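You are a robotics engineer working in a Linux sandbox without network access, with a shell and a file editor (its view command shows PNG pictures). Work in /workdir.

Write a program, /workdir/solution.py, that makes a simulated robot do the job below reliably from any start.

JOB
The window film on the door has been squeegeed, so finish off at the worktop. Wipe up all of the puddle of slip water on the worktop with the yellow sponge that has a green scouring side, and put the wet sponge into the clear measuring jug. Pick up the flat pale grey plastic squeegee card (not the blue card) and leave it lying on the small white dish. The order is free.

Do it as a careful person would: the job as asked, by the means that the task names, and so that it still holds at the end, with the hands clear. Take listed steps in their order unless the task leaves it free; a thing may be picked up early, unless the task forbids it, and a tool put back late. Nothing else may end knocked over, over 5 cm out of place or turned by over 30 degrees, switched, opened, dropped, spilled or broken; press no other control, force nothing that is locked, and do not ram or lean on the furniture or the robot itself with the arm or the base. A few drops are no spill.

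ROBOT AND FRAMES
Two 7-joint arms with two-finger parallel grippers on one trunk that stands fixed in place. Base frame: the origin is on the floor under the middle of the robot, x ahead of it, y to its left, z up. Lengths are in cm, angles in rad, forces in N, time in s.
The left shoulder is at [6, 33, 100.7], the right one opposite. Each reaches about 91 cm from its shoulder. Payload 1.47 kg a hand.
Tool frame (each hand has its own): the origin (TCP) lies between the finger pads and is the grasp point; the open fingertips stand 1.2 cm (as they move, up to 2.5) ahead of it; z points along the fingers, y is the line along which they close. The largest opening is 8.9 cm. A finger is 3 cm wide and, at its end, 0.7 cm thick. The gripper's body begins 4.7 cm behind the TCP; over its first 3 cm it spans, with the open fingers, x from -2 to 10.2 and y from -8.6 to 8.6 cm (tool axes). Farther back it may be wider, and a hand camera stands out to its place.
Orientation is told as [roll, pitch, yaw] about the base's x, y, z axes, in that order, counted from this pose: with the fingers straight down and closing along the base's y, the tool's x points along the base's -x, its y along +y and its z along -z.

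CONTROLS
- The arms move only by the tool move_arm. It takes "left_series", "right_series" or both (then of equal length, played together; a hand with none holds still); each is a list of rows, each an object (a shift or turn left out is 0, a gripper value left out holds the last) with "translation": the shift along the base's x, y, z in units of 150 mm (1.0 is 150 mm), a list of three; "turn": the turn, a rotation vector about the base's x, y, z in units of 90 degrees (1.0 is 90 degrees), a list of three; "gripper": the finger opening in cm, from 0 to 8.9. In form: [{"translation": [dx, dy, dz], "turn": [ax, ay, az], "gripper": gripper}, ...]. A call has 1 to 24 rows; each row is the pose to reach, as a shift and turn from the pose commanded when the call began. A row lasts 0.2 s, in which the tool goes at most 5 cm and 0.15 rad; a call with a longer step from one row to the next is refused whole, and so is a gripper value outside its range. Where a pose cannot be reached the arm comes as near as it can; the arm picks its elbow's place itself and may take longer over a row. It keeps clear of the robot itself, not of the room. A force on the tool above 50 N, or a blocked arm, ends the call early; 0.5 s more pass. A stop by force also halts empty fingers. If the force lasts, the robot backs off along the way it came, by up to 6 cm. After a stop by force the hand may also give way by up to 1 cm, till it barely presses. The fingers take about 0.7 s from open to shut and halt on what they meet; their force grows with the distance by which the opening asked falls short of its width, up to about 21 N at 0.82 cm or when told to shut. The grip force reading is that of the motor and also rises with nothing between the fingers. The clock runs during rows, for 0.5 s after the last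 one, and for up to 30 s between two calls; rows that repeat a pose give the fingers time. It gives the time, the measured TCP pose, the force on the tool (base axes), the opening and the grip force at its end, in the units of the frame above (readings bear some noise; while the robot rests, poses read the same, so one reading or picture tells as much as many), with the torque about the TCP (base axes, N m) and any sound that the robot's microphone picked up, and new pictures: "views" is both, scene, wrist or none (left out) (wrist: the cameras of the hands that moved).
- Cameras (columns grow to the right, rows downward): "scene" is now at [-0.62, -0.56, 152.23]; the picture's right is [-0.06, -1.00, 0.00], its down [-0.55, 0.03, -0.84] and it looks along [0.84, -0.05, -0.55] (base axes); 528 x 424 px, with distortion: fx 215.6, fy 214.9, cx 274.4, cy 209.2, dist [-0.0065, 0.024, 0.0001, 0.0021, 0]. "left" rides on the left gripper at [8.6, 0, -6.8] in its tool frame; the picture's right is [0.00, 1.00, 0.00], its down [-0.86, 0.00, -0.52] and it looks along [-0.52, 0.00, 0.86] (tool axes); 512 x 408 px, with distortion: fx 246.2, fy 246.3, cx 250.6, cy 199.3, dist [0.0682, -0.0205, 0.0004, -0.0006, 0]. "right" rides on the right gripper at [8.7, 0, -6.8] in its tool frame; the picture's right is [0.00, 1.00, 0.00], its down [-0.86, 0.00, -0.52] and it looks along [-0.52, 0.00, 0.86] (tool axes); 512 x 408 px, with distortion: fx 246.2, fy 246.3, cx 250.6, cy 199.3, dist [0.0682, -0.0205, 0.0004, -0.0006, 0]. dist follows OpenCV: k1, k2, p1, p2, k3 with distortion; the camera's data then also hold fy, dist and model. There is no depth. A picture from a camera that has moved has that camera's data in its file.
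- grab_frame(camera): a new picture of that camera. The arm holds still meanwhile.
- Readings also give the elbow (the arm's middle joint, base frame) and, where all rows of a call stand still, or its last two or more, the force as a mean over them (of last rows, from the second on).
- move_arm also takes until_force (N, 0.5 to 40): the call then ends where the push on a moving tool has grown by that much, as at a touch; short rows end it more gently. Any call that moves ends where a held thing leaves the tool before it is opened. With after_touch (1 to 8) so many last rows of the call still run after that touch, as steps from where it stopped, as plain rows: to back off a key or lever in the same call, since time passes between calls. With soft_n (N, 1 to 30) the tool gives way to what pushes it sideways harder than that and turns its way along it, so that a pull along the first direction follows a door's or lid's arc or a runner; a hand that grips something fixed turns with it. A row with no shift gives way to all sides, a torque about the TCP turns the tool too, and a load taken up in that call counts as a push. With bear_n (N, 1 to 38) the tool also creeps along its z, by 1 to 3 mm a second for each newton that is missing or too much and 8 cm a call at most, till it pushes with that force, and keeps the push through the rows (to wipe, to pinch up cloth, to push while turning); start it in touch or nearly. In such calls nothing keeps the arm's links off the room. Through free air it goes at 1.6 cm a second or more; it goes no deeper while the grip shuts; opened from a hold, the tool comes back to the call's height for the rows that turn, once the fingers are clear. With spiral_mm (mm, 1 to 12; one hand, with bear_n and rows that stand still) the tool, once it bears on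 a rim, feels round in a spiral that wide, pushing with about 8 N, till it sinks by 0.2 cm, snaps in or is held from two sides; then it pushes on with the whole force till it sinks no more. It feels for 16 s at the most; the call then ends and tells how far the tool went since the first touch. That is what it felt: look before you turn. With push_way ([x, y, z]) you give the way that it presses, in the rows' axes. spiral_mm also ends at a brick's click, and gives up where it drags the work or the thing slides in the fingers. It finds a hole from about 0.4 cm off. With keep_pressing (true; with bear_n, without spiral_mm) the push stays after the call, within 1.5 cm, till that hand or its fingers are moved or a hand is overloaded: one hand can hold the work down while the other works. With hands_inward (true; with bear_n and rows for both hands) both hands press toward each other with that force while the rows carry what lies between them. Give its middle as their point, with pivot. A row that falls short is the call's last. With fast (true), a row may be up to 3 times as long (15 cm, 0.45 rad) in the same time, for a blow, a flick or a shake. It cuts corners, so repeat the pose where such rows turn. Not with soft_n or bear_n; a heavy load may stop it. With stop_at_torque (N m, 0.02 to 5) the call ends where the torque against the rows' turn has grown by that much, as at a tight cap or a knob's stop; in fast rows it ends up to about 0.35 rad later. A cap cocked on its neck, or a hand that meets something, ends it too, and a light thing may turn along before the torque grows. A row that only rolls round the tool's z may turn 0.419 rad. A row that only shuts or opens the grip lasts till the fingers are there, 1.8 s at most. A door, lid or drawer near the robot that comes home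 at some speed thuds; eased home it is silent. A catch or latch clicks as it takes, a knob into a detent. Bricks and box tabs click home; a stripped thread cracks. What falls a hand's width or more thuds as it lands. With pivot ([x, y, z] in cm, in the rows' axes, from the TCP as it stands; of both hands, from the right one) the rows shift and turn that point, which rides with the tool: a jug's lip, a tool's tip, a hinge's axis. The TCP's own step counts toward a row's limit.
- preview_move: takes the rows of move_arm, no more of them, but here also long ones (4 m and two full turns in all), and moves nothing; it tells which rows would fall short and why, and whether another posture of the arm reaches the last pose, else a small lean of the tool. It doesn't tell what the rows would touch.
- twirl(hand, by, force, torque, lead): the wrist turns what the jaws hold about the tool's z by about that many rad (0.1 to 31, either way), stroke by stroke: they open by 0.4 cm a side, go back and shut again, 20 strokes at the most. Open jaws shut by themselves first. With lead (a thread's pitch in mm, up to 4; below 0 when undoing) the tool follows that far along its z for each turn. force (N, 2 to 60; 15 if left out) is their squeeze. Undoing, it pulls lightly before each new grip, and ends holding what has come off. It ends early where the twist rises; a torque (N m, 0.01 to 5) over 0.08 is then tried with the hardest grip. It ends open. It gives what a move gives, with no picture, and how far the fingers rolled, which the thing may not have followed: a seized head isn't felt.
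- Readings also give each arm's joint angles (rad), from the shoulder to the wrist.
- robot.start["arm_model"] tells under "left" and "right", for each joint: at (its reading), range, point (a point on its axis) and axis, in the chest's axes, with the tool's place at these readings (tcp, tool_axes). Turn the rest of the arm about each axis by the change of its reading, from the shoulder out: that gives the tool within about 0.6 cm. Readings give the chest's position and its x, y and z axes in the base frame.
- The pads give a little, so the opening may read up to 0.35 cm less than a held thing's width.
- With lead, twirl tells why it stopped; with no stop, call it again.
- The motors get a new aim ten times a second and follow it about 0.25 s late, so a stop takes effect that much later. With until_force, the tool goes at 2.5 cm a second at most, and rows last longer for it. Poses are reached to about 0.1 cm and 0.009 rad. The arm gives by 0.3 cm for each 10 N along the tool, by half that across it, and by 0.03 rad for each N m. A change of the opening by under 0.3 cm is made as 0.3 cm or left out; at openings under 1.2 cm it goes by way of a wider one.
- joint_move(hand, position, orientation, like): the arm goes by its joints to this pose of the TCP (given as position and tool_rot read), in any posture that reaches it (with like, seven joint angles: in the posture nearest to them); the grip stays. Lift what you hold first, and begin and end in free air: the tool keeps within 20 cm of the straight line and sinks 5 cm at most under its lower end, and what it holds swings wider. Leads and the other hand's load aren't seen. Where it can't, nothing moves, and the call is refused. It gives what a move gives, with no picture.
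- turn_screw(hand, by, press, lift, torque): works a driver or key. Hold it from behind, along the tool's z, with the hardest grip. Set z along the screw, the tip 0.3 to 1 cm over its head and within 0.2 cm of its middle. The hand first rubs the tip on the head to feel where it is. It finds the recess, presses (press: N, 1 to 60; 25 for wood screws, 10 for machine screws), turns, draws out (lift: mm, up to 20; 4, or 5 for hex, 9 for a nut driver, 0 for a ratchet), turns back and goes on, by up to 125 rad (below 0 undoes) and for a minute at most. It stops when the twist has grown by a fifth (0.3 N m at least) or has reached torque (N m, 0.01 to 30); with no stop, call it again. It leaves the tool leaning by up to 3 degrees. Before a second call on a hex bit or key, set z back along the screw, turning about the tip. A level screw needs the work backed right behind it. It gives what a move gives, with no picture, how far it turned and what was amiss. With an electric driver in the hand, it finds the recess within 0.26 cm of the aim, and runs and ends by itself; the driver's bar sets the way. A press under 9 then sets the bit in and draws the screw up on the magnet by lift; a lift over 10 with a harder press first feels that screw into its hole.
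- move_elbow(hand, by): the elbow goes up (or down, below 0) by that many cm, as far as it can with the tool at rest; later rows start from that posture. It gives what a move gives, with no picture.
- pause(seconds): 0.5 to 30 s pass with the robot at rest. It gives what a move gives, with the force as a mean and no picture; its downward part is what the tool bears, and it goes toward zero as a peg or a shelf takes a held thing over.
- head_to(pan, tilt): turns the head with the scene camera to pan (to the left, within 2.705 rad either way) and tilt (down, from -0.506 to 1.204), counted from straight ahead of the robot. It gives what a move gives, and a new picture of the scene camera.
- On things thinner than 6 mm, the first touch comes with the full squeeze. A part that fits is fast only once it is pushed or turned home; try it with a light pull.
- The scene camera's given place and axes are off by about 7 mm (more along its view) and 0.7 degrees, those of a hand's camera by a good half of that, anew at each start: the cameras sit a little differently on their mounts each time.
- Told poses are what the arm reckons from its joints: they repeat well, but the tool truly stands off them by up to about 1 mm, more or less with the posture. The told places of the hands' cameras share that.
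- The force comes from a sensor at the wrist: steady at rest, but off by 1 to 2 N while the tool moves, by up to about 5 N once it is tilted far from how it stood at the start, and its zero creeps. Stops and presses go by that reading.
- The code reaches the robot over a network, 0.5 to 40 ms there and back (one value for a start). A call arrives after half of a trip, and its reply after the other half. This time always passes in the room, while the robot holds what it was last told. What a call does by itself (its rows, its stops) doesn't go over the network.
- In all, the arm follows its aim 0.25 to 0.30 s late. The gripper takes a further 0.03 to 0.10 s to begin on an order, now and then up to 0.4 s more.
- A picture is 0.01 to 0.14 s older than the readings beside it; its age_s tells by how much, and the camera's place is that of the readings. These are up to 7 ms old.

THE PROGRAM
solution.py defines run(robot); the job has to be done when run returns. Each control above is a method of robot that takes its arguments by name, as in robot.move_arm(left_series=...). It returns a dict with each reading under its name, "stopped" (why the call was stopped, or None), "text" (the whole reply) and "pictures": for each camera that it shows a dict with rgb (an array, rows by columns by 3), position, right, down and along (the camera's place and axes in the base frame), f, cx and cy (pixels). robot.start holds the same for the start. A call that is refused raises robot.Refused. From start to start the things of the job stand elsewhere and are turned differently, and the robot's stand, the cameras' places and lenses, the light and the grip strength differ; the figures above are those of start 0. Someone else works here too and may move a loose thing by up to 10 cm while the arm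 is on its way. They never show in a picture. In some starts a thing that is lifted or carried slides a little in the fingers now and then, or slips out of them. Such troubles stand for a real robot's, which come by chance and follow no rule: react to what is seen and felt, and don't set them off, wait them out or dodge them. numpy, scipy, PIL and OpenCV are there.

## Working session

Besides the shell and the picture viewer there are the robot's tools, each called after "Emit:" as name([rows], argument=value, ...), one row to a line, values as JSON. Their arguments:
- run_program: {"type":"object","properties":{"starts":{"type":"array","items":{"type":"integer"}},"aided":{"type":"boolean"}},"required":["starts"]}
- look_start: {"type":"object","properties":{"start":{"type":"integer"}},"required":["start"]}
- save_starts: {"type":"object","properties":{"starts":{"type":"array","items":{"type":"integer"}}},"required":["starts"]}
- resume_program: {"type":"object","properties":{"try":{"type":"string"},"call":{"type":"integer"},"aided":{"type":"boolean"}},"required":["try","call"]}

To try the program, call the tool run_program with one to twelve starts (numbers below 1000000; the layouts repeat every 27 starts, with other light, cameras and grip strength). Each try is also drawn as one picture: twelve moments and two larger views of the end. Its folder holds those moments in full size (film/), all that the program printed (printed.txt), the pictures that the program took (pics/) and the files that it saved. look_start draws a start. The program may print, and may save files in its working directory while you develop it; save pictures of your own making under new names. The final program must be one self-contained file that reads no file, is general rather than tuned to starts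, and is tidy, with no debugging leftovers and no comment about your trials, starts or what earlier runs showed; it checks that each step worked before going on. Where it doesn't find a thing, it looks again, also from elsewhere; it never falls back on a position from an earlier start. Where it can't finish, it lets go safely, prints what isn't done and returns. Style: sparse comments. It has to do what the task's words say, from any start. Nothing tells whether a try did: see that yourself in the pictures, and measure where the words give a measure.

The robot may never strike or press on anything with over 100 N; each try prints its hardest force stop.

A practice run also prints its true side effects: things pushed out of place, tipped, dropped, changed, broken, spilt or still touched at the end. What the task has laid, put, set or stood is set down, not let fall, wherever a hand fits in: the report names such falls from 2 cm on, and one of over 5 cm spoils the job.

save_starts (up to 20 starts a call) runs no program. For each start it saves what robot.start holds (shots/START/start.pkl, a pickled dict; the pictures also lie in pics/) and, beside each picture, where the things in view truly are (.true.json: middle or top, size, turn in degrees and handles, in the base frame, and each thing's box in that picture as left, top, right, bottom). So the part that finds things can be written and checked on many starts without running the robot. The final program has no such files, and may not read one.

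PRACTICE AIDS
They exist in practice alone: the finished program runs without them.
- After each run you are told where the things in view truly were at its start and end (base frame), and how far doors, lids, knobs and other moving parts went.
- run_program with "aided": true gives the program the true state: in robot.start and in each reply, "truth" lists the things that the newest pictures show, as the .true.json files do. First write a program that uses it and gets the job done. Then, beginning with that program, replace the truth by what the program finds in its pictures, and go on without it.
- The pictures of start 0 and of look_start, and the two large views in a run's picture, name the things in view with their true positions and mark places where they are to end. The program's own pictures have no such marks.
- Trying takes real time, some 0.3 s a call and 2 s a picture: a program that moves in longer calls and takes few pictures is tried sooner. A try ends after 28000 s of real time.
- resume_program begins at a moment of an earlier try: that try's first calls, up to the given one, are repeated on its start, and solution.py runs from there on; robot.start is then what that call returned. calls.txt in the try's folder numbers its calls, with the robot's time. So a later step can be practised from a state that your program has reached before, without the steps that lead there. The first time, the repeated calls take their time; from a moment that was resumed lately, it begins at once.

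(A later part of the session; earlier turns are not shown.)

View /workdir/view/a.png

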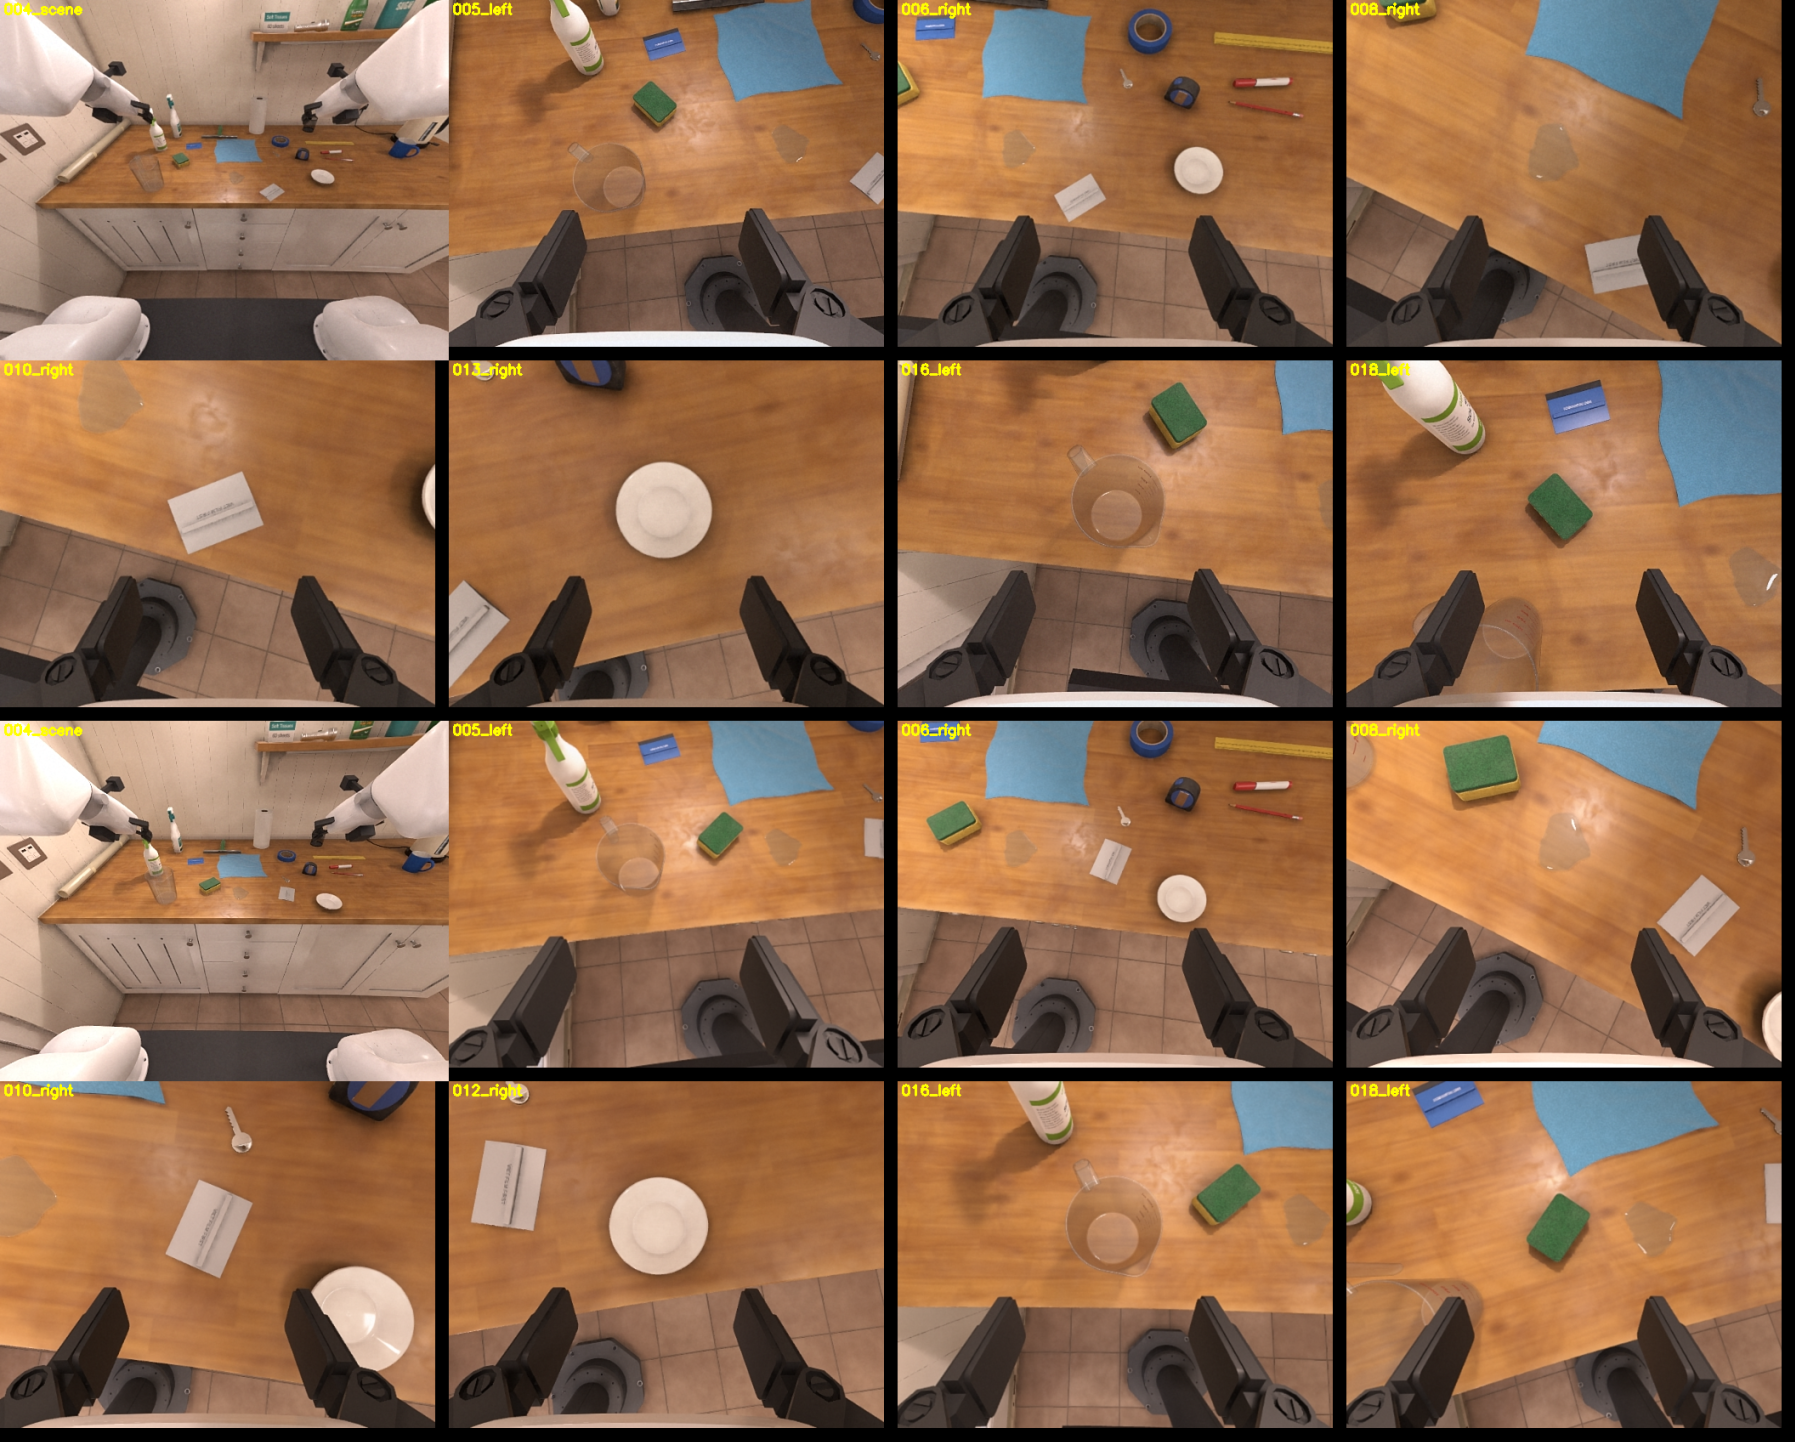

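Emit:
run_program(starts=[36,37,38,39,40,41,42,43,44], aided=true)

```text
start 36: the program ran to its end; ended at 16 s after 16 calls; force stops 0; side effects: sponge was laid on the spill, not wiped over it; picture: runs/011_start36/film.png
truly, at the start (base frame, cm): sponge middle [52.5, 2.5, 92.6]; measuring jug middle [65.6, 18.5, 98.2], turned -103.0 degrees; plastic card middle [68.4, -15.9, 91.3], turned 139.0 degrees; key dish middle [66.0, -30.4, 92.2], turned 66.0 degrees
truly, at the end (base frame, cm): sponge middle [52.5, 2.5, 92.6]; measuring jug middle [65.6, 18.5, 98.2], turned -103.0 degrees; plastic card middle [68.4, -15.9, 91.3], turned 139.0 degrees; key dish middle [66.0, -30.4, 92.2], turned 66.0 degrees
truly, parts that move: sprayer trigger turns from 0 (shut) to 22 (open) degrees: -0 at the start, -0 to -0 on the way, -0 at the end; tool drawer slides from 0 (shut) to 420 (open) mm: 0 at the start, 0 to 0 on the way, 0 at the end

start 37: the program ran to its end; ended at 18 s after 16 calls; force stops 0; side effects: sponge was laid on the spill, not wiped over it; picture: runs/011_start37/film.png
truly, at the start (base frame, cm): sponge middle [53.6, 5.4, 92.6]; measuring jug middle [59.7, 32.6, 98.2], turned -31.0 degrees; plastic card middle [57.5, -30.4, 91.3], turned -28.0 degrees; key dish middle [61.1, -46.7, 92.2], turned -5.0 degrees
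truly, at the end (base frame, cm): sponge middle [53.6, 5.4, 92.6]; measuring jug middle [59.7, 32.6, 98.2], turned -31.0 degrees; plastic card middle [57.5, -30.4, 91.3], turned -28.0 degrees; key dish middle [61.1, -46.7, 92.2], turned -5.0 degrees
truly, parts that move: sprayer trigger turns from 0 (shut) to 22 (open) degrees: -0 at the start, -0 to -0 on the way, -0 at the end; tool drawer slides from 0 (shut) to 420 (open) mm: 0 at the start, 0 to 0 on the way, 0 at the end

start 38: the program ran to its end; ended at 18 s after 16 calls; force stops 0; side effects: sponge was laid on the spill, not wiped over it; picture: runs/011_start38/film.png
truly, at the start (base frame, cm): sponge middle [60.6, 15.6, 92.6]; measuring jug middle [58.8, 41.4, 98.2], turned -23.0 degrees; plastic card middle [68.6, -35.8, 91.3], turned 13.0 degrees; key dish middle [67.7, -49.9, 92.2], turned 17.0 degrees
truly, at the end (base frame, cm): sponge middle [60.6, 15.6, 92.6]; measuring jug middle [58.8, 41.4, 98.2], turned -23.0 degrees; plastic card middle [68.6, -35.8, 91.3], turned 13.0 degrees; key dish middle [67.7, -49.9, 92.2], turned 17.0 degrees; slip solution sprayer middle [82.6, 45.0, 100.9], turned 20.0 degrees
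truly, parts that move: sprayer trigger turns from 0 (shut) to 22 (open) degrees: -0 at the start, -0 to -0 on the way, -0 at the end; tool drawer slides from 0 (shut) to 420 (open) mm: 0 at the start, 0 to 0 on the way, 0 at the end

start 39: the program ran to its end; ended at 18 s after 16 calls; force stops 0; side effects: sponge was laid on the spill, not wiped over it; picture: runs/011_start39/film.png
truly, at the start (base frame, cm): sponge middle [54.8, 8.4, 92.6]; measuring jug middle [74.4, 23.3, 98.2], turned 114.0 degrees; plastic card middle [53.4, -2.2, 91.3], turned 12.0 degrees; key dish middle [57.6, -20.0, 92.2], turned 24.0 degrees
truly, at the end (base frame, cm): sponge middle [54.8, 8.4, 92.6]; measuring jug middle [74.4, 23.3, 98.2], turned 114.0 degrees; plastic card middle [53.4, -2.2, 91.3], turned 12.0 degrees; key dish middle [57.6, -20.0, 92.2], turned 24.0 degrees
truly, parts that move: sprayer trigger turns from 0 (shut) to 22 (open) degrees: -0 at the start, -0 to -0 on the way, -0 at the end; tool drawer slides from 0 (shut) to 420 (open) mm: 0 at the start, 0 to 0 on the way, 0 at the end

start 40: the program ran to its end; ended at 18 s after 16 calls; force stops 0; side effects: sponge was laid on the spill, not wiped over it; picture: runs/011_start40/film.png
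truly, at the start (base frame, cm): sponge middle [66.3, 27.6, 92.6]; measuring jug middle [65.7, 52.4, 98.2], turned 37.0 degrees; plastic card middle [52.7, 7.2, 91.3], turned 32.0 degrees; key dish middle [68.3, -26.1, 92.2], turned 38.0 degrees
truly, at the end (base frame, cm): sponge middle [66.3, 27.6, 92.6]; measuring jug middle [65.7, 52.4, 98.2], turned 37.0 degrees; plastic card middle [52.7, 7.2, 91.3], turned 32.0 degrees; key dish middle [68.3, -26.1, 92.2], turned 38.0 degrees; slip solution sprayer middle [86.0, 53.6, 100.9], turned 20.0 degrees
truly, parts that move: sprayer trigger turns from 0 (shut) to 22 (open) degrees: -0 at the start, -0 to -0 on the way, -0 at the end; tool drawer slides from 0 (shut) to 420 (open) mm: 0 at the start, 0 to 0 on the way, 0 at the end

start 41: the program ran to its end; ended at 19 s after 16 calls; force stops 0; side effects: sponge was laid on the spill, not wiped over it; picture: runs/011_start41/film.png
truly, at the start (base frame, cm): sponge middle [54.9, 14.0, 92.6]; measuring jug middle [55.0, 32.5, 98.2], turned -75.0 degrees; plastic card middle [59.7, -20.9, 91.3], turned -55.0 degrees; key dish middle [62.1, -40.1, 92.2], turned 170.0 degrees
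truly, at the end (base frame, cm): sponge middle [54.9, 14.0, 92.6]; measuring jug middle [55.0, 32.5, 98.2], turned -75.0 degrees; plastic card middle [59.7, -20.9, 91.3], turned -55.0 degrees; key dish middle [62.1, -40.1, 92.2], turned 170.0 degrees; spray head middle [82.2, 39.6, 104.2], turned 20.0 degrees
truly, parts that move: sprayer trigger turns from 0 (shut) to 22 (open) degrees: -0 at the start, -0 to -0 on the way, -0 at the end; tool drawer slides from 0 (shut) to 420 (open) mm: 0 at the start, 0 to 0 on the way, 0 at the end

start 42: the program ran to its end; ended at 19 s after 16 calls; force stops 0; side effects: sponge was laid on the spill, not wiped over it; picture: runs/011_start42/film.png
truly, at the start (base frame, cm): sponge middle [84.7, 27.3, 92.6]; measuring jug middle [66.1, 34.6, 98.2], turned 124.0 degrees; plastic card middle [52.1, -33.9, 91.3], turned 153.0 degrees; key dish middle [70.1, -46.1, 92.2], turned 80.0 degrees; rear ceiling lamp dimmer middle [41.9, 83.9, 115.2], turned to 189.0 degrees (shut 0.0, open 270.0)
truly, at the end (base frame, cm): sponge middle [84.7, 27.3, 92.6]; measuring jug middle [66.1, 34.6, 98.2], turned 124.0 degrees; plastic card middle [52.1, -33.9, 91.3], turned 153.0 degrees; key dish middle [70.1, -46.1, 92.2], turned 80.0 degrees; sprayer trigger middle [89.3, 43.6, 111.5], turned to -0.0 degrees (shut 0.0, open 22.0); spray head middle [91.9, 44.6, 104.2], turned 20.0 degrees; slip solution sprayer middle [93.1, 45.0, 100.9], turned 20.0 degrees; felt-edged card middle [96.0, 25.0, 91.3], turned 101.0 degrees; glass cleaner middle [111.0, 39.0, 104.5], turned 10.0 degrees; microfibre cloth middle [91.3, -2.7, 91.1], its own corners [[78.5, -17.8, 91.2], [104.5, -15.8, 91.1], [103.1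, 10.7, 91.1], [77.2, 8.7, 91.1]], 100% lying open
truly, parts that move: rear ceiling lamp dimmer turns from 0 (shut) to 270 (open) degrees: 189 at the start, 189 to 189 on the way, 189 at the end; tool drawer slides from 0 (shut) to 420 (open) mm: 0 at the start, 0 to 0 on the way, 0 at the end; sprayer trigger turns from 0 (shut) to 22 (open) degrees: -0 at the start, -0 to -0 on the way, -0 at the end; glass cleaner trigger turns from 0 (shut) to 20 (open) degrees: -0 at the start, -0 to -0 on the way, -0 at the end

start 43: the program ran to its end; ended at 19 s after 16 calls; force stops 0; side effects: sponge was laid on the spill, not wiped over it; picture: runs/011_start43/film.png
truly, at the start (base frame, cm): sponge middle [58.6, 31.4, 92.6]; measuring jug middle [72.5, 51.5, 98.2], turned -47.0 degrees; plastic card middle [57.5, -16.3, 91.3], turned 46.0 degrees; key dish middle [56.0, -34.4, 92.2], turned 160.0 degrees
truly, at the end (base frame, cm): sponge middle [58.6, 31.4, 92.6]; measuring jug middle [72.5, 51.5, 98.2], turned -47.0 degrees; plastic card middle [57.5, -16.3, 91.3], turned 46.0 degrees; key dish middle [56.0, -34.4, 92.2], turned 160.0 degrees; sprayer trigger middle [88.3, 48.6, 111.5], turned to -0.0 degrees (shut 0.0, open 22.0)
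truly, parts that move: tool drawer slides from 0 (shut) to 420 (open) mm: 0 at the start, 0 to 0 on the way, 0 at the end; sprayer trigger turns from 0 (shut) to 22 (open) degrees: -0 at the start, -0 to -0 on the way, -0 at the end

start 44: the program ran to its end; ended at 19 s after 16 calls; force stops 0; side effects: sponge was laid on the spill, not wiped over it; picture: runs/011_start44/film.png
truly, at the start (base frame, cm): sponge middle [58.6, 23.9, 92.6]; measuring jug middle [77.3, 23.8, 98.2], turned 146.0 degrees; plastic card middle [66.2, -20.9, 91.3], turned -127.0 degrees; key dish middle [57.7, -40.0, 92.2], turned 84.0 degrees; shelf lamp dimmer middle [50.4, 83.9, 115.2], turned to 0.0 degrees (shut 0.0, open 270.0); porch lamp dimmer middle [54.0, 83.9, 115.2], turned to 0.0 degrees (shut 0.0, open 270.0)
truly, at the end (base frame, cm): sponge middle [58.6, 23.9, 92.6]; measuring jug middle [77.3, 23.8, 98.2], turned 146.0 degrees; plastic card middle [66.2, -20.9, 91.3], turned -127.0 degrees; key dish middle [57.7, -40.0, 92.2], turned 84.0 degrees
truly, parts that move: shelf lamp dimmer turns from 0 (shut) to 270 (open) degrees: 0 at the start, 0 to 0 on the way, 0 at the end; porch lamp dimmer turns from 0 (shut) to 270 (open) degrees: 0 at the start, 0 to 0 on the way, 0 at the end; sprayer trigger turns from 0 (shut) to 22 (open) degrees: -0 at the start, -0 to -0 on the way, -0 at the end; tool drawer slides from 0 (shut) to 420 (open) mm: 0 at the start, 0 to 0 on the way, 0 at the end
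```

Emit:
run_program(starts=[45,46,47,48,49,50,51,52,53], aided=true)

```text
start 45: the program ran to its end; ended at 20 s after 16 calls; force stops 0; side effects: sponge was laid on the spill, not wiped over it; picture: runs/012_start45/film.png
truly, at the start (base frame, cm): sponge middle [55.8, 14.9, 92.6]; measuring jug middle [64.4, 46.6, 98.2], turned -1.0 degrees; plastic card middle [53.0, -29.4, 91.3], turned 88.0 degrees; key dish middle [61.6, -44.6, 92.2], turned 146.0 degrees
truly, at the end (base frame, cm): sponge middle [55.8, 14.9, 92.6]; measuring jug middle [64.4, 46.6, 98.2], turned -1.0 degrees; plastic card middle [53.0, -29.4, 91.3], turned 88.0 degrees; key dish middle [61.6, -44.6, 92.2], turned 146.0 degrees
truly, parts that move: sprayer trigger turns from 0 (shut) to 22 (open) degrees: -0 at the start, -0 to -0 on the way, -0 at the end; tool drawer slides from 0 (shut) to 420 (open) mm: 0 at the start, 0 to 0 on the way, 0 at the end

start 46: the program ran to its end; ended at 17 s after 16 calls; force stops 0; side effects: sponge was laid on the spill, not wiped over it; picture: runs/012_start46/film.png
truly, at the start (base frame, cm): sponge middle [69.6, 14.4, 92.6]; measuring jug middle [58.4, 41.9, 98.2], turned -163.0 degrees; plastic card middle [57.3, -24.9, 91.3], turned -146.0 degrees; key dish middle [66.8, -41.6, 92.2], turned -44.0 degrees
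truly, at the end (base frame, cm): sponge middle [69.6, 14.4, 92.6]; measuring jug middle [58.4, 41.9, 98.2], turned -163.0 degrees; plastic card middle [57.3, -24.9, 91.3], turned -146.0 degrees; key dish middle [66.8, -41.6, 92.2], turned -44.0 degrees; slip solution sprayer middle [82.3, 45.0, 100.9], turned 20.0 degrees; felt-edged card middle [96.0, 25.0, 91.3], turned 101.0 degrees; microfibre cloth middle [91.3, -2.7, 91.1], its own corners [[78.5, -17.8, 91.2], [104.5, -15.8, 91.1], [103.1, 10.7, 91.1], [77.2, 8.7, 91.1]], 100% lying open
truly, parts that move: sprayer trigger turns from 0 (shut) to 22 (open) degrees: -0 at the start, -0 to -0 on the way, -0 at the end; tool drawer slides from 0 (shut) to 420 (open) mm: 0 at the start, 0 to 0 on the way, 0 at the end

start 47: the program ran to its end; ended at 19 s after 16 calls; force stops 0; side effects: sponge was laid on the spill, not wiped over it; picture: runs/012_start47/film.png
truly, at the start (base frame, cm): sponge middle [57.3, 17.9, 92.6]; measuring jug middle [67.9, 45.3, 98.2], turned 33.0 degrees; plastic card middle [68.4, -23.6, 91.3], turned -100.0 degrees; key dish middle [66.3, -45.0, 92.2], turned 126.0 degrees
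truly, at the end (base frame, cm): sponge middle [57.3, 17.9, 92.6]; measuring jug middle [67.9, 45.3, 98.2], turned 33.0 degrees; plastic card middle [68.4, -23.6, 91.3], turned -100.0 degrees; key dish middle [66.3, -45.0, 92.2], turned 126.0 degrees
truly, parts that move: sprayer trigger turns from 0 (shut) to 22 (open) degrees: -0 at the start, -0 to -0 on the way, -0 at the end; tool drawer slides from 0 (shut) to 420 (open) mm: 0 at the start, 0 to 0 on the way, 0 at the end; porch lamp dimmer turns from 0 (shut) to 270 (open) degrees: 0 at the start, 0 to 0 on the way, 0 at the end; shelf lamp dimmer turns from 0 (shut) to 270 (open) degrees: 0 at the start, 0 to 0 on the way, 0 at the end

start 48: the program ran to its end; ended at 20 s after 16 calls; force stops 0; side effects: sponge was laid on the spill, not wiped over it; picture: runs/012_start48/film.png
truly, at the start (base frame, cm): sponge middle [63.6, 13.1, 92.6]; measuring jug middle [76.2, 29.6, 98.2], turned -62.0 degrees; plastic card middle [65.3, -43.0, 91.3], turned -144.0 degrees; key dish middle [65.7, -19.2, 92.2], turned -119.0 degrees
truly, at the end (base frame, cm): sponge middle [63.6, 13.1, 92.6]; measuring jug middle [76.2, 29.6, 98.2], turned -62.0 degrees; plastic card middle [65.3, -43.0, 91.3], turned -144.0 degrees; key dish middle [65.7, -19.2, 92.2], turned -119.0 degrees
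truly, parts that move: tool drawer slides from 0 (shut) to 420 (open) mm: 0 at the start, 0 to 0 on the way, 0 at the end; sprayer trigger turns from 0 (shut) to 22 (open) degrees: -0 at the start, -0 to -0 on the way, -0 at the end

start 49: the program ran to its end; ended at 19 s after 16 calls; force stops 0; side effects: sponge was laid on the spill, not wiped over it; picture: runs/012_start49/film.png
truly, at the start (base frame, cm): sponge middle [53.4, 14.2, 92.6]; measuring jug middle [68.4, 40.3, 98.2], turned -55.0 degrees; plastic card middle [54.1, -33.8, 91.3], turned 27.0 degrees; key dish middle [56.4, -12.9, 92.2], turned 92.0 degrees
truly, at the end (base frame, cm): sponge middle [53.4, 14.2, 92.6]; measuring jug middle [68.4, 40.3, 98.2], turned -55.0 degrees; plastic card middle [54.1, -33.8, 91.3], turned 27.0 degrees; key dish middle [56.4, -12.9, 92.2], turned 92.0 degrees
truly, parts that move: sprayer trigger turns from 0 (shut) to 22 (open) degrees: -0 at the start, -0 to -0 on the way, -0 at the end; tool drawer slides from 0 (shut) to 420 (open) mm: 0 at the start, 0 to 0 on the way, 0 at the end

start 50: the program ran to its end; ended at 19 s after 16 calls; force stops 0; side effects: sponge was laid on the spill, not wiped over it; picture: runs/012_start50/film.png
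truly, at the start (base frame, cm): sponge middle [69.1, 16.6, 92.6]; measuring jug middle [57.3, 38.1, 98.2], turned -135.0 degrees; plastic card middle [53.7, -24.0, 91.3], turned 68.0 degrees; key dish middle [68.8, -35.3, 92.2], turned -175.0 degrees
truly, at the end (base frame, cm): sponge middle [69.1, 16.6, 92.6]; measuring jug middle [57.3, 38.1, 98.2], turned -135.0 degrees; plastic card middle [53.7, -24.0, 91.3], turned 68.0 degrees; key dish middle [68.8, -35.3, 92.2], turned -175.0 degrees; slip solution sprayer middle [89.9, 45.0, 100.9], turned 20.0 degrees; felt-edged card middle [96.0, 25.0, 91.3], turned 101.0 degrees
truly, parts that move: sprayer trigger turns from 0 (shut) to 22 (open) degrees: -0 at the start, -0 to -0 on the way, -0 at the end; tool drawer slides from 0 (shut) to 420 (open) mm: 0 at the start, 0 to 0 on the way, 0 at the end

start 51: the program ran to its end; ended at 20 s after 16 calls; force stops 0; side effects: sponge was laid on the spill, not wiped over it; picture: runs/012_start51/film.png
truly, at the start (base frame, cm): sponge middle [57.3, 15.6, 92.6]; measuring jug middle [80.5, 22.5, 98.2], turned 122.0 degrees; plastic card middle [54.9, -21.6, 91.3], turned -37.0 degrees; key dish middle [66.1, -41.9, 92.2], turned 173.0 degrees
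truly, at the end (base frame, cm): sponge middle [57.3, 15.6, 92.6]; measuring jug middle [80.5, 22.5, 98.2], turned 122.0 degrees; plastic card middle [54.9, -21.6, 91.3], turned -37.0 degrees; key dish middle [66.1, -41.9, 92.2], turned 173.0 degrees
truly, parts that move: sprayer trigger turns from 0 (shut) to 22 (open) degrees: -0 at the start, -0 to -0 on the way, -0 at the end; tool drawer slides from 0 (shut) to 420 (open) mm: 0 at the start, 0 to 0 on the way, 0 at the end; glass cleaner trigger turns from 0 (shut) to 20 (open) degrees: -0 at the start, -0 to -0 on the way, -0 at the end

start 52: the program ran to its end; ended at 18 s after 16 calls; force stops 0; side effects: sponge was laid on the spill, not wiped over it; picture: runs/012_start52/film.png
truly, at the start (base frame, cm): sponge middle [71.5, 23.4, 92.6]; measuring jug middle [70.2, 45.1, 98.2], turned 29.0 degrees; plastic card middle [68.3, -25.5, 91.3], turned 179.0 degrees; key dish middle [60.4, -43.3, 92.2], turned -109.0 degrees
truly, at the end (base frame, cm): sponge middle [71.5, 23.4, 92.6]; measuring jug middle [70.2, 45.1, 98.2], turned 29.0 degrees; plastic card middle [68.3, -25.5, 91.3], turned 179.0 degrees; key dish middle [60.4, -43.3, 92.2], turned -109.0 degrees; slip solution sprayer middle [92.5, 40.0, 100.9], turned 20.0 degrees; felt-edged card middle [96.0, 20.0, 91.3], turned 101.0 degrees
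truly, parts that move: sprayer trigger turns from 0 (shut) to 22 (open) degrees: -0 at the start, -0 to -0 on the way, -0 at the end; tool drawer slides from 0 (shut) to 420 (open) mm: 0 at the start, 0 to 0 on the way, 0 at the end

start 53: the program ran to its end; ended at 17 s after 16 calls; force stops 0; side effects: sponge was laid on the spill, not wiped over it; picture: runs/012_start53/film.png
truly, at the start (base frame, cm): sponge middle [64.7, 23.0, 92.6]; measuring jug middle [62.3, 41.2, 98.2], turned -75.0 degrees; plastic card middle [59.0, -6.7, 91.3], turned 0.0 degrees; key dish middle [57.8, -20.8, 92.2], turned 64.0 degrees
truly, at the end (base frame, cm): sponge middle [64.7, 23.0, 92.6]; measuring jug middle [62.3, 41.2, 98.2], turned -75.0 degrees; plastic card middle [59.0, -6.7, 91.3], turned 0.0 degrees; key dish middle [57.8, -20.8, 92.2], turned 64.0 degrees
truly, parts that move: sprayer trigger turns from 0 (shut) to 22 (open) degrees: -0 at the start, -0 to -0 on the way, -0 at the end; tool drawer slides from 0 (shut) to 420 (open) mm: 0 at the start, 0 to 0 on the way, 0 at the end
```

```bash
cd /workdir && ls && cat src/p0_geometry.py && cat exp8.py && cat geo.py mont.py
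```

```text
base.py
exp1.py
exp2.py
exp3.py
exp4.py
exp5.py
exp6.py
exp7.py
exp8.py
geo.py
mont.py
pics
runs
shots
solution.py
src
start0
summ.py
view
"""Lay the grey card on the dish, wipe up the puddle and put the sponge into the jug.

Lengths are in cm and angles in rad, in the robot's base frame.
"""
from dataclasses import dataclass

import cv2
import numpy as np
from scipy import ndimage, optimize
from scipy.spatial.transform import Rotation

TOP = 91.0
CARD_SIZE, CARD_PLATE, RIB_OFFSET = (10.0, 7.2), 0.3, 1.0
DISH_RADIUS, DISH_HEIGHT = 5.5, 2.4
SPONGE_SIZE = (9.0, 6.0, 3.2)
JUG_RIM, JUG_FOOT, JUG_HEIGHT, JUG_HANDLE = 6.0, 4.9, 14.5, 10.2

UP = np.array([0.0, 0.0, 1.0])
FINGERS_DOWN = np.diag([-1.0, 1.0, -1.0])
OPEN = 8.9


class Trouble(Exception):
    """A step did not work out; it may be tried again."""


def heading(angle):
    return np.array([np.cos(angle), np.sin(angle), 0.0])


def bearing(vector):
    return np.arctan2(vector[1], vector[0])


def wrap(angle, period=2 * np.pi):
    return (angle + period / 2) % period - period / 2


def at(xy, height=0.0):
    return np.array([xy[0], xy[1], TOP + height])


def apart(a, b):
    return float(np.hypot(a[0] - b[0], a[1] - b[1]))


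def turned(vector):
    return Rotation.from_rotvec(vector).as_matrix()


def turn_between(start, end):
    return Rotation.from_matrix(end @ start.T).as_rotvec()


def posture(yaw, lean=0.0, towards=0.0):
    """Tool axes: the hand turned by yaw, then its fingers tipped by lean to point towards a bearing."""
    return turned(lean * heading(towards - np.pi / 2)) @ turned(yaw * UP) @ FINGERS_DOWN


def split_posture(axes):
    """The yaw of the tool and the rotation vector that tips it."""
    hinge = np.cross(-UP, axes[:, 2])
    sine = np.linalg.norm(hinge)
    tip = hinge * np.arctan2(sine, -axes[2, 2]) / max(sine, 1e-9)
    return bearing(-(turned(-tip) @ axes)[:, 0]), tip


def fingertip(opening):
    """How far the fingertips stand ahead of the grasp point."""
    return float(np.interp(opening, [3.0, 4.5, 6.0, 7.5, OPEN], [2.5, 2.36, 2.15, 1.74, 1.2]))


class Chain:
    """Kinematics of one arm, solved with the elbow kept up."""

    def __init__(self, start, hand):
        model = start["arm_model"][hand]
        chest = np.array(start["chest axes"], float).T
        origin = np.array(start["chest position"], float)
        self.zero = np.array(model["at"])
        self.low, self.high = np.array(model["range"]).T
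        self.points = np.array(model["point"]) @ chest.T + origin
        axes = np.array(model["axis"]) @ chest.T
        self.axes = axes / np.linalg.norm(axes, axis=1)[:, None]
        self.tcp = chest @ np.array(model["tcp"]) + origin
        self.tool = Rotation.from_matrix(chest @ np.array(model["tool_axes"]).T).as_matrix()
        self.shoulder = self.points[0]

    def forward(self, joints):
        frame, shift = np.eye(3), np.zeros(3)
        points, axes = [], []
        for point, axis, turn in zip(self.points, self.axes, turned(self.axes * (joints - self.zero)[:, None])):
            points.append(frame @ point + shift)
            axes.append(frame @ axis)
            shift = shift + frame @ (point - turn @ point)
            frame = frame @ turn
        return frame @ self.tcp + shift, frame @ self.tool, np.array(points), np.array(axes)

    def solve(self, place, axes, seed=None):
        if seed is None:
            joints = np.array([bearing(place - self.shoulder) * self.axes[0, 2], 0.4, 0, 1.7, 0, 1.2, 0.0])
            _, now, _, hinges = self.forward(joints)
            joints[6] = np.clip(wrap(split_posture(axes)[0] - split_posture(now)[0]) * hinges[6, 2], -2.9, 2.9)
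        else:
            joints = np.array(seed, float)
        low, high = self.low + 0.12, self.high - 0.12
        low[3] = 0.65
        for _ in range(40):
            tcp, now, points, hinges = self.forward(joints)
            error = np.r_[place - tcp, 30 * turn_between(now, axes)]
            slope = np.vstack([np.cross(hinges, tcp - points).T, 30 * hinges.T, np.diag([0, 0, 2, 0, 0.5, 0, 0])])
            wish = np.r_[error, -slope[6:] @ joints]
            step = np.linalg.solve(slope.T @ slope + np.eye(7), slope.T @ wish)
            if np.abs(step).max() < 0.005:
                break
            joints = np.clip(joints + step * min(1.0, 0.4 / np.abs(step).max()), low, high)
        return joints if np.linalg.norm(error) < 0.3 else None

import json
def run(robot):
    ch = {h: Chain(robot.start, h) for h in ("left", "right")}
    th = {t["name"]: t for t in robot.start["truth"]}
    log = []
    def jm(h, p, R):
        q = ch[h].solve(np.array(p, float), R)
        if q is None:
            print("no ik", h, p); return False
        try:
            r = robot.joint_move(hand=h, position=[float(v) for v in p], orientation=[float(v) for v in Rotation.from_matrix(R @ FINGERS_DOWN).as_euler("xyz")], like=[float(v) for v in q])
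        except robot.Refused as e:
            print("refused", h, e); return False
        pass
        return True
    def pic(c, tag):
        r = robot.grab_frame(camera=c)
        log.append((tag, c, r["truth"]))
        for t in r["truth"]: th[t["name"]] = t
    def look(h, xy, height, back=6):
        sh = ch[h].shoulder
        a = bearing(at(xy) - sh)
        for lean in (0.6, 0.75, 0.9):
            R = posture(a + np.pi, lean, a)
            cam = at(xy, height) - heading(a) * (height * np.tan(lean - 0.54) + 0.1 * height)
            p = cam - R @ np.array([8.6, 0, -6.8])
            if ch[h].solve(p, R) is not None:
                return jm(h, p, R)
    jm("left", [50, 30, 129], posture(np.pi - 0.1, 0.75, -0.1))
    jm("right", [50, -27, 129], posture(np.pi + 0.1, 0.75, 0.1))
    r = robot.head_to(pan=0.0, tilt=0.72); log.append(("survey", "scene", r["truth"]))
    for t in r["truth"]: th[t["name"]] = t
    pic("left", "survey"); pic("right", "survey")
    look("right", [66, -3], 32); pic("right", "puddle")
    look("right", th["plastic card"]["centre"], 25); pic("right", "card")
    look("right", th["key dish"]["centre"], 25); pic("right", "dish")
    jm("right", [50, -27, 129], posture(np.pi + 0.1, 0.75, 0.1))
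    look("left", th["measuring jug"]["centre"], 40); pic("left", "jug")
    look("left", th["sponge"]["centre"], 36); pic("left", "sponge")
    json.dump(log, open("log.json", "w"))
import numpy as np, cv2, json, pickle
def load(path):
    c=json.load(open(path+'.json')); c['rgb']=cv2.imread(path+'.png')[:,:,::-1].copy(); return c
def project(c,P):
    P=np.asarray(P,float)-np.array(c['position'])
    z=P@np.array(c['along']); zz=np.maximum(z,1e-3)
    x=P@np.array(c['right'])/zz; y=P@np.array(c['down'])/zz
    k1,k2,p1,p2,k3=c.get('dist',[0]*5); r2=x*x+y*y
    g=1+r2*(k1+r2*(k2+r2*k3))
    u=c['f']*(x*g+2*p1*x*y+p2*(r2+2*x*x))+c['cx']; v=c.get('fy',c['f'])*(y*g+p1*(r2+2*y*y)+2*p2*x*y)+c['cy']
    bad=(z<0.5)|(r2>3.2)
    return np.where(bad,-99,u),np.where(bad,-99,v)
def rect(c,x0,x1,y0,y1,z,res):
    xs=np.arange(x1,x0,-res); ys=np.arange(y1,y0,-res)
    X,Y=np.meshgrid(xs,ys,indexing='ij')
    u,v=project(c,np.stack([X,Y,np.full_like(X,z)],-1))
    return cv2.remap(c['rgb'],u.astype('f4'),v.astype('f4'),cv2.INTER_CUBIC)
def grid(im,x1,y1,res,step=1):
    im=np.ascontiguousarray(im)
    for k in range(0,int(im.shape[0]*res/step)+1):
        cv2.line(im,(0,int(k*step/res)),(8,int(k*step/res)),(0,0,0)); cv2.putText(im,f'{x1-k*step:g}',(10,int(k*step/res)+4),0,0.35,(0,0,0))
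    for k in range(0,int(im.shape[1]*res/step)+1):
        cv2.line(im,(int(k*step/res),0),(int(k*step/res),8),(0,0,0)); cv2.putText(im,f'{y1-k*step:g}',(int(k*step/res)-8,20),0,0.35,(0,0,0))
    return im
import cv2,numpy as np,sys
def mont(files,out,cols=3,scale=1.0,labels=None):
    ims=[cv2.imread(f) if isinstance(f,str) else f for f in files]
    h=max(i.shape[0] for i in ims);w=max(i.shape[1] for i in ims)
    rows=(len(ims)+cols-1)//cols
    M=np.zeros((rows*h,cols*w,3),np.uint8)
    for k,i in enumerate(ims):
        i=i.copy()
        if labels: cv2.putText(i,str(labels[k]),(4,16),0,0.55,(0,255,255),2)
        M[k//cols*h:k//cols*h+i.shape[0],k%cols*w:k%cols*w+i.shape[1]]=i
    if scale!=1: M=cv2.resize(M,None,fx=scale,fy=scale,interpolation=cv2.INTER_CUBIC if scale>1 else cv2.INTER_AREA)
    cv2.imwrite(out,M)
if __name__=='__main__':
    mont(sys.argv[4:],sys.argv[1],int(sys.argv[2]),float(sys.argv[3]),[f.split('/')[-1][:-4] for f in sys.argv[4:]])
```

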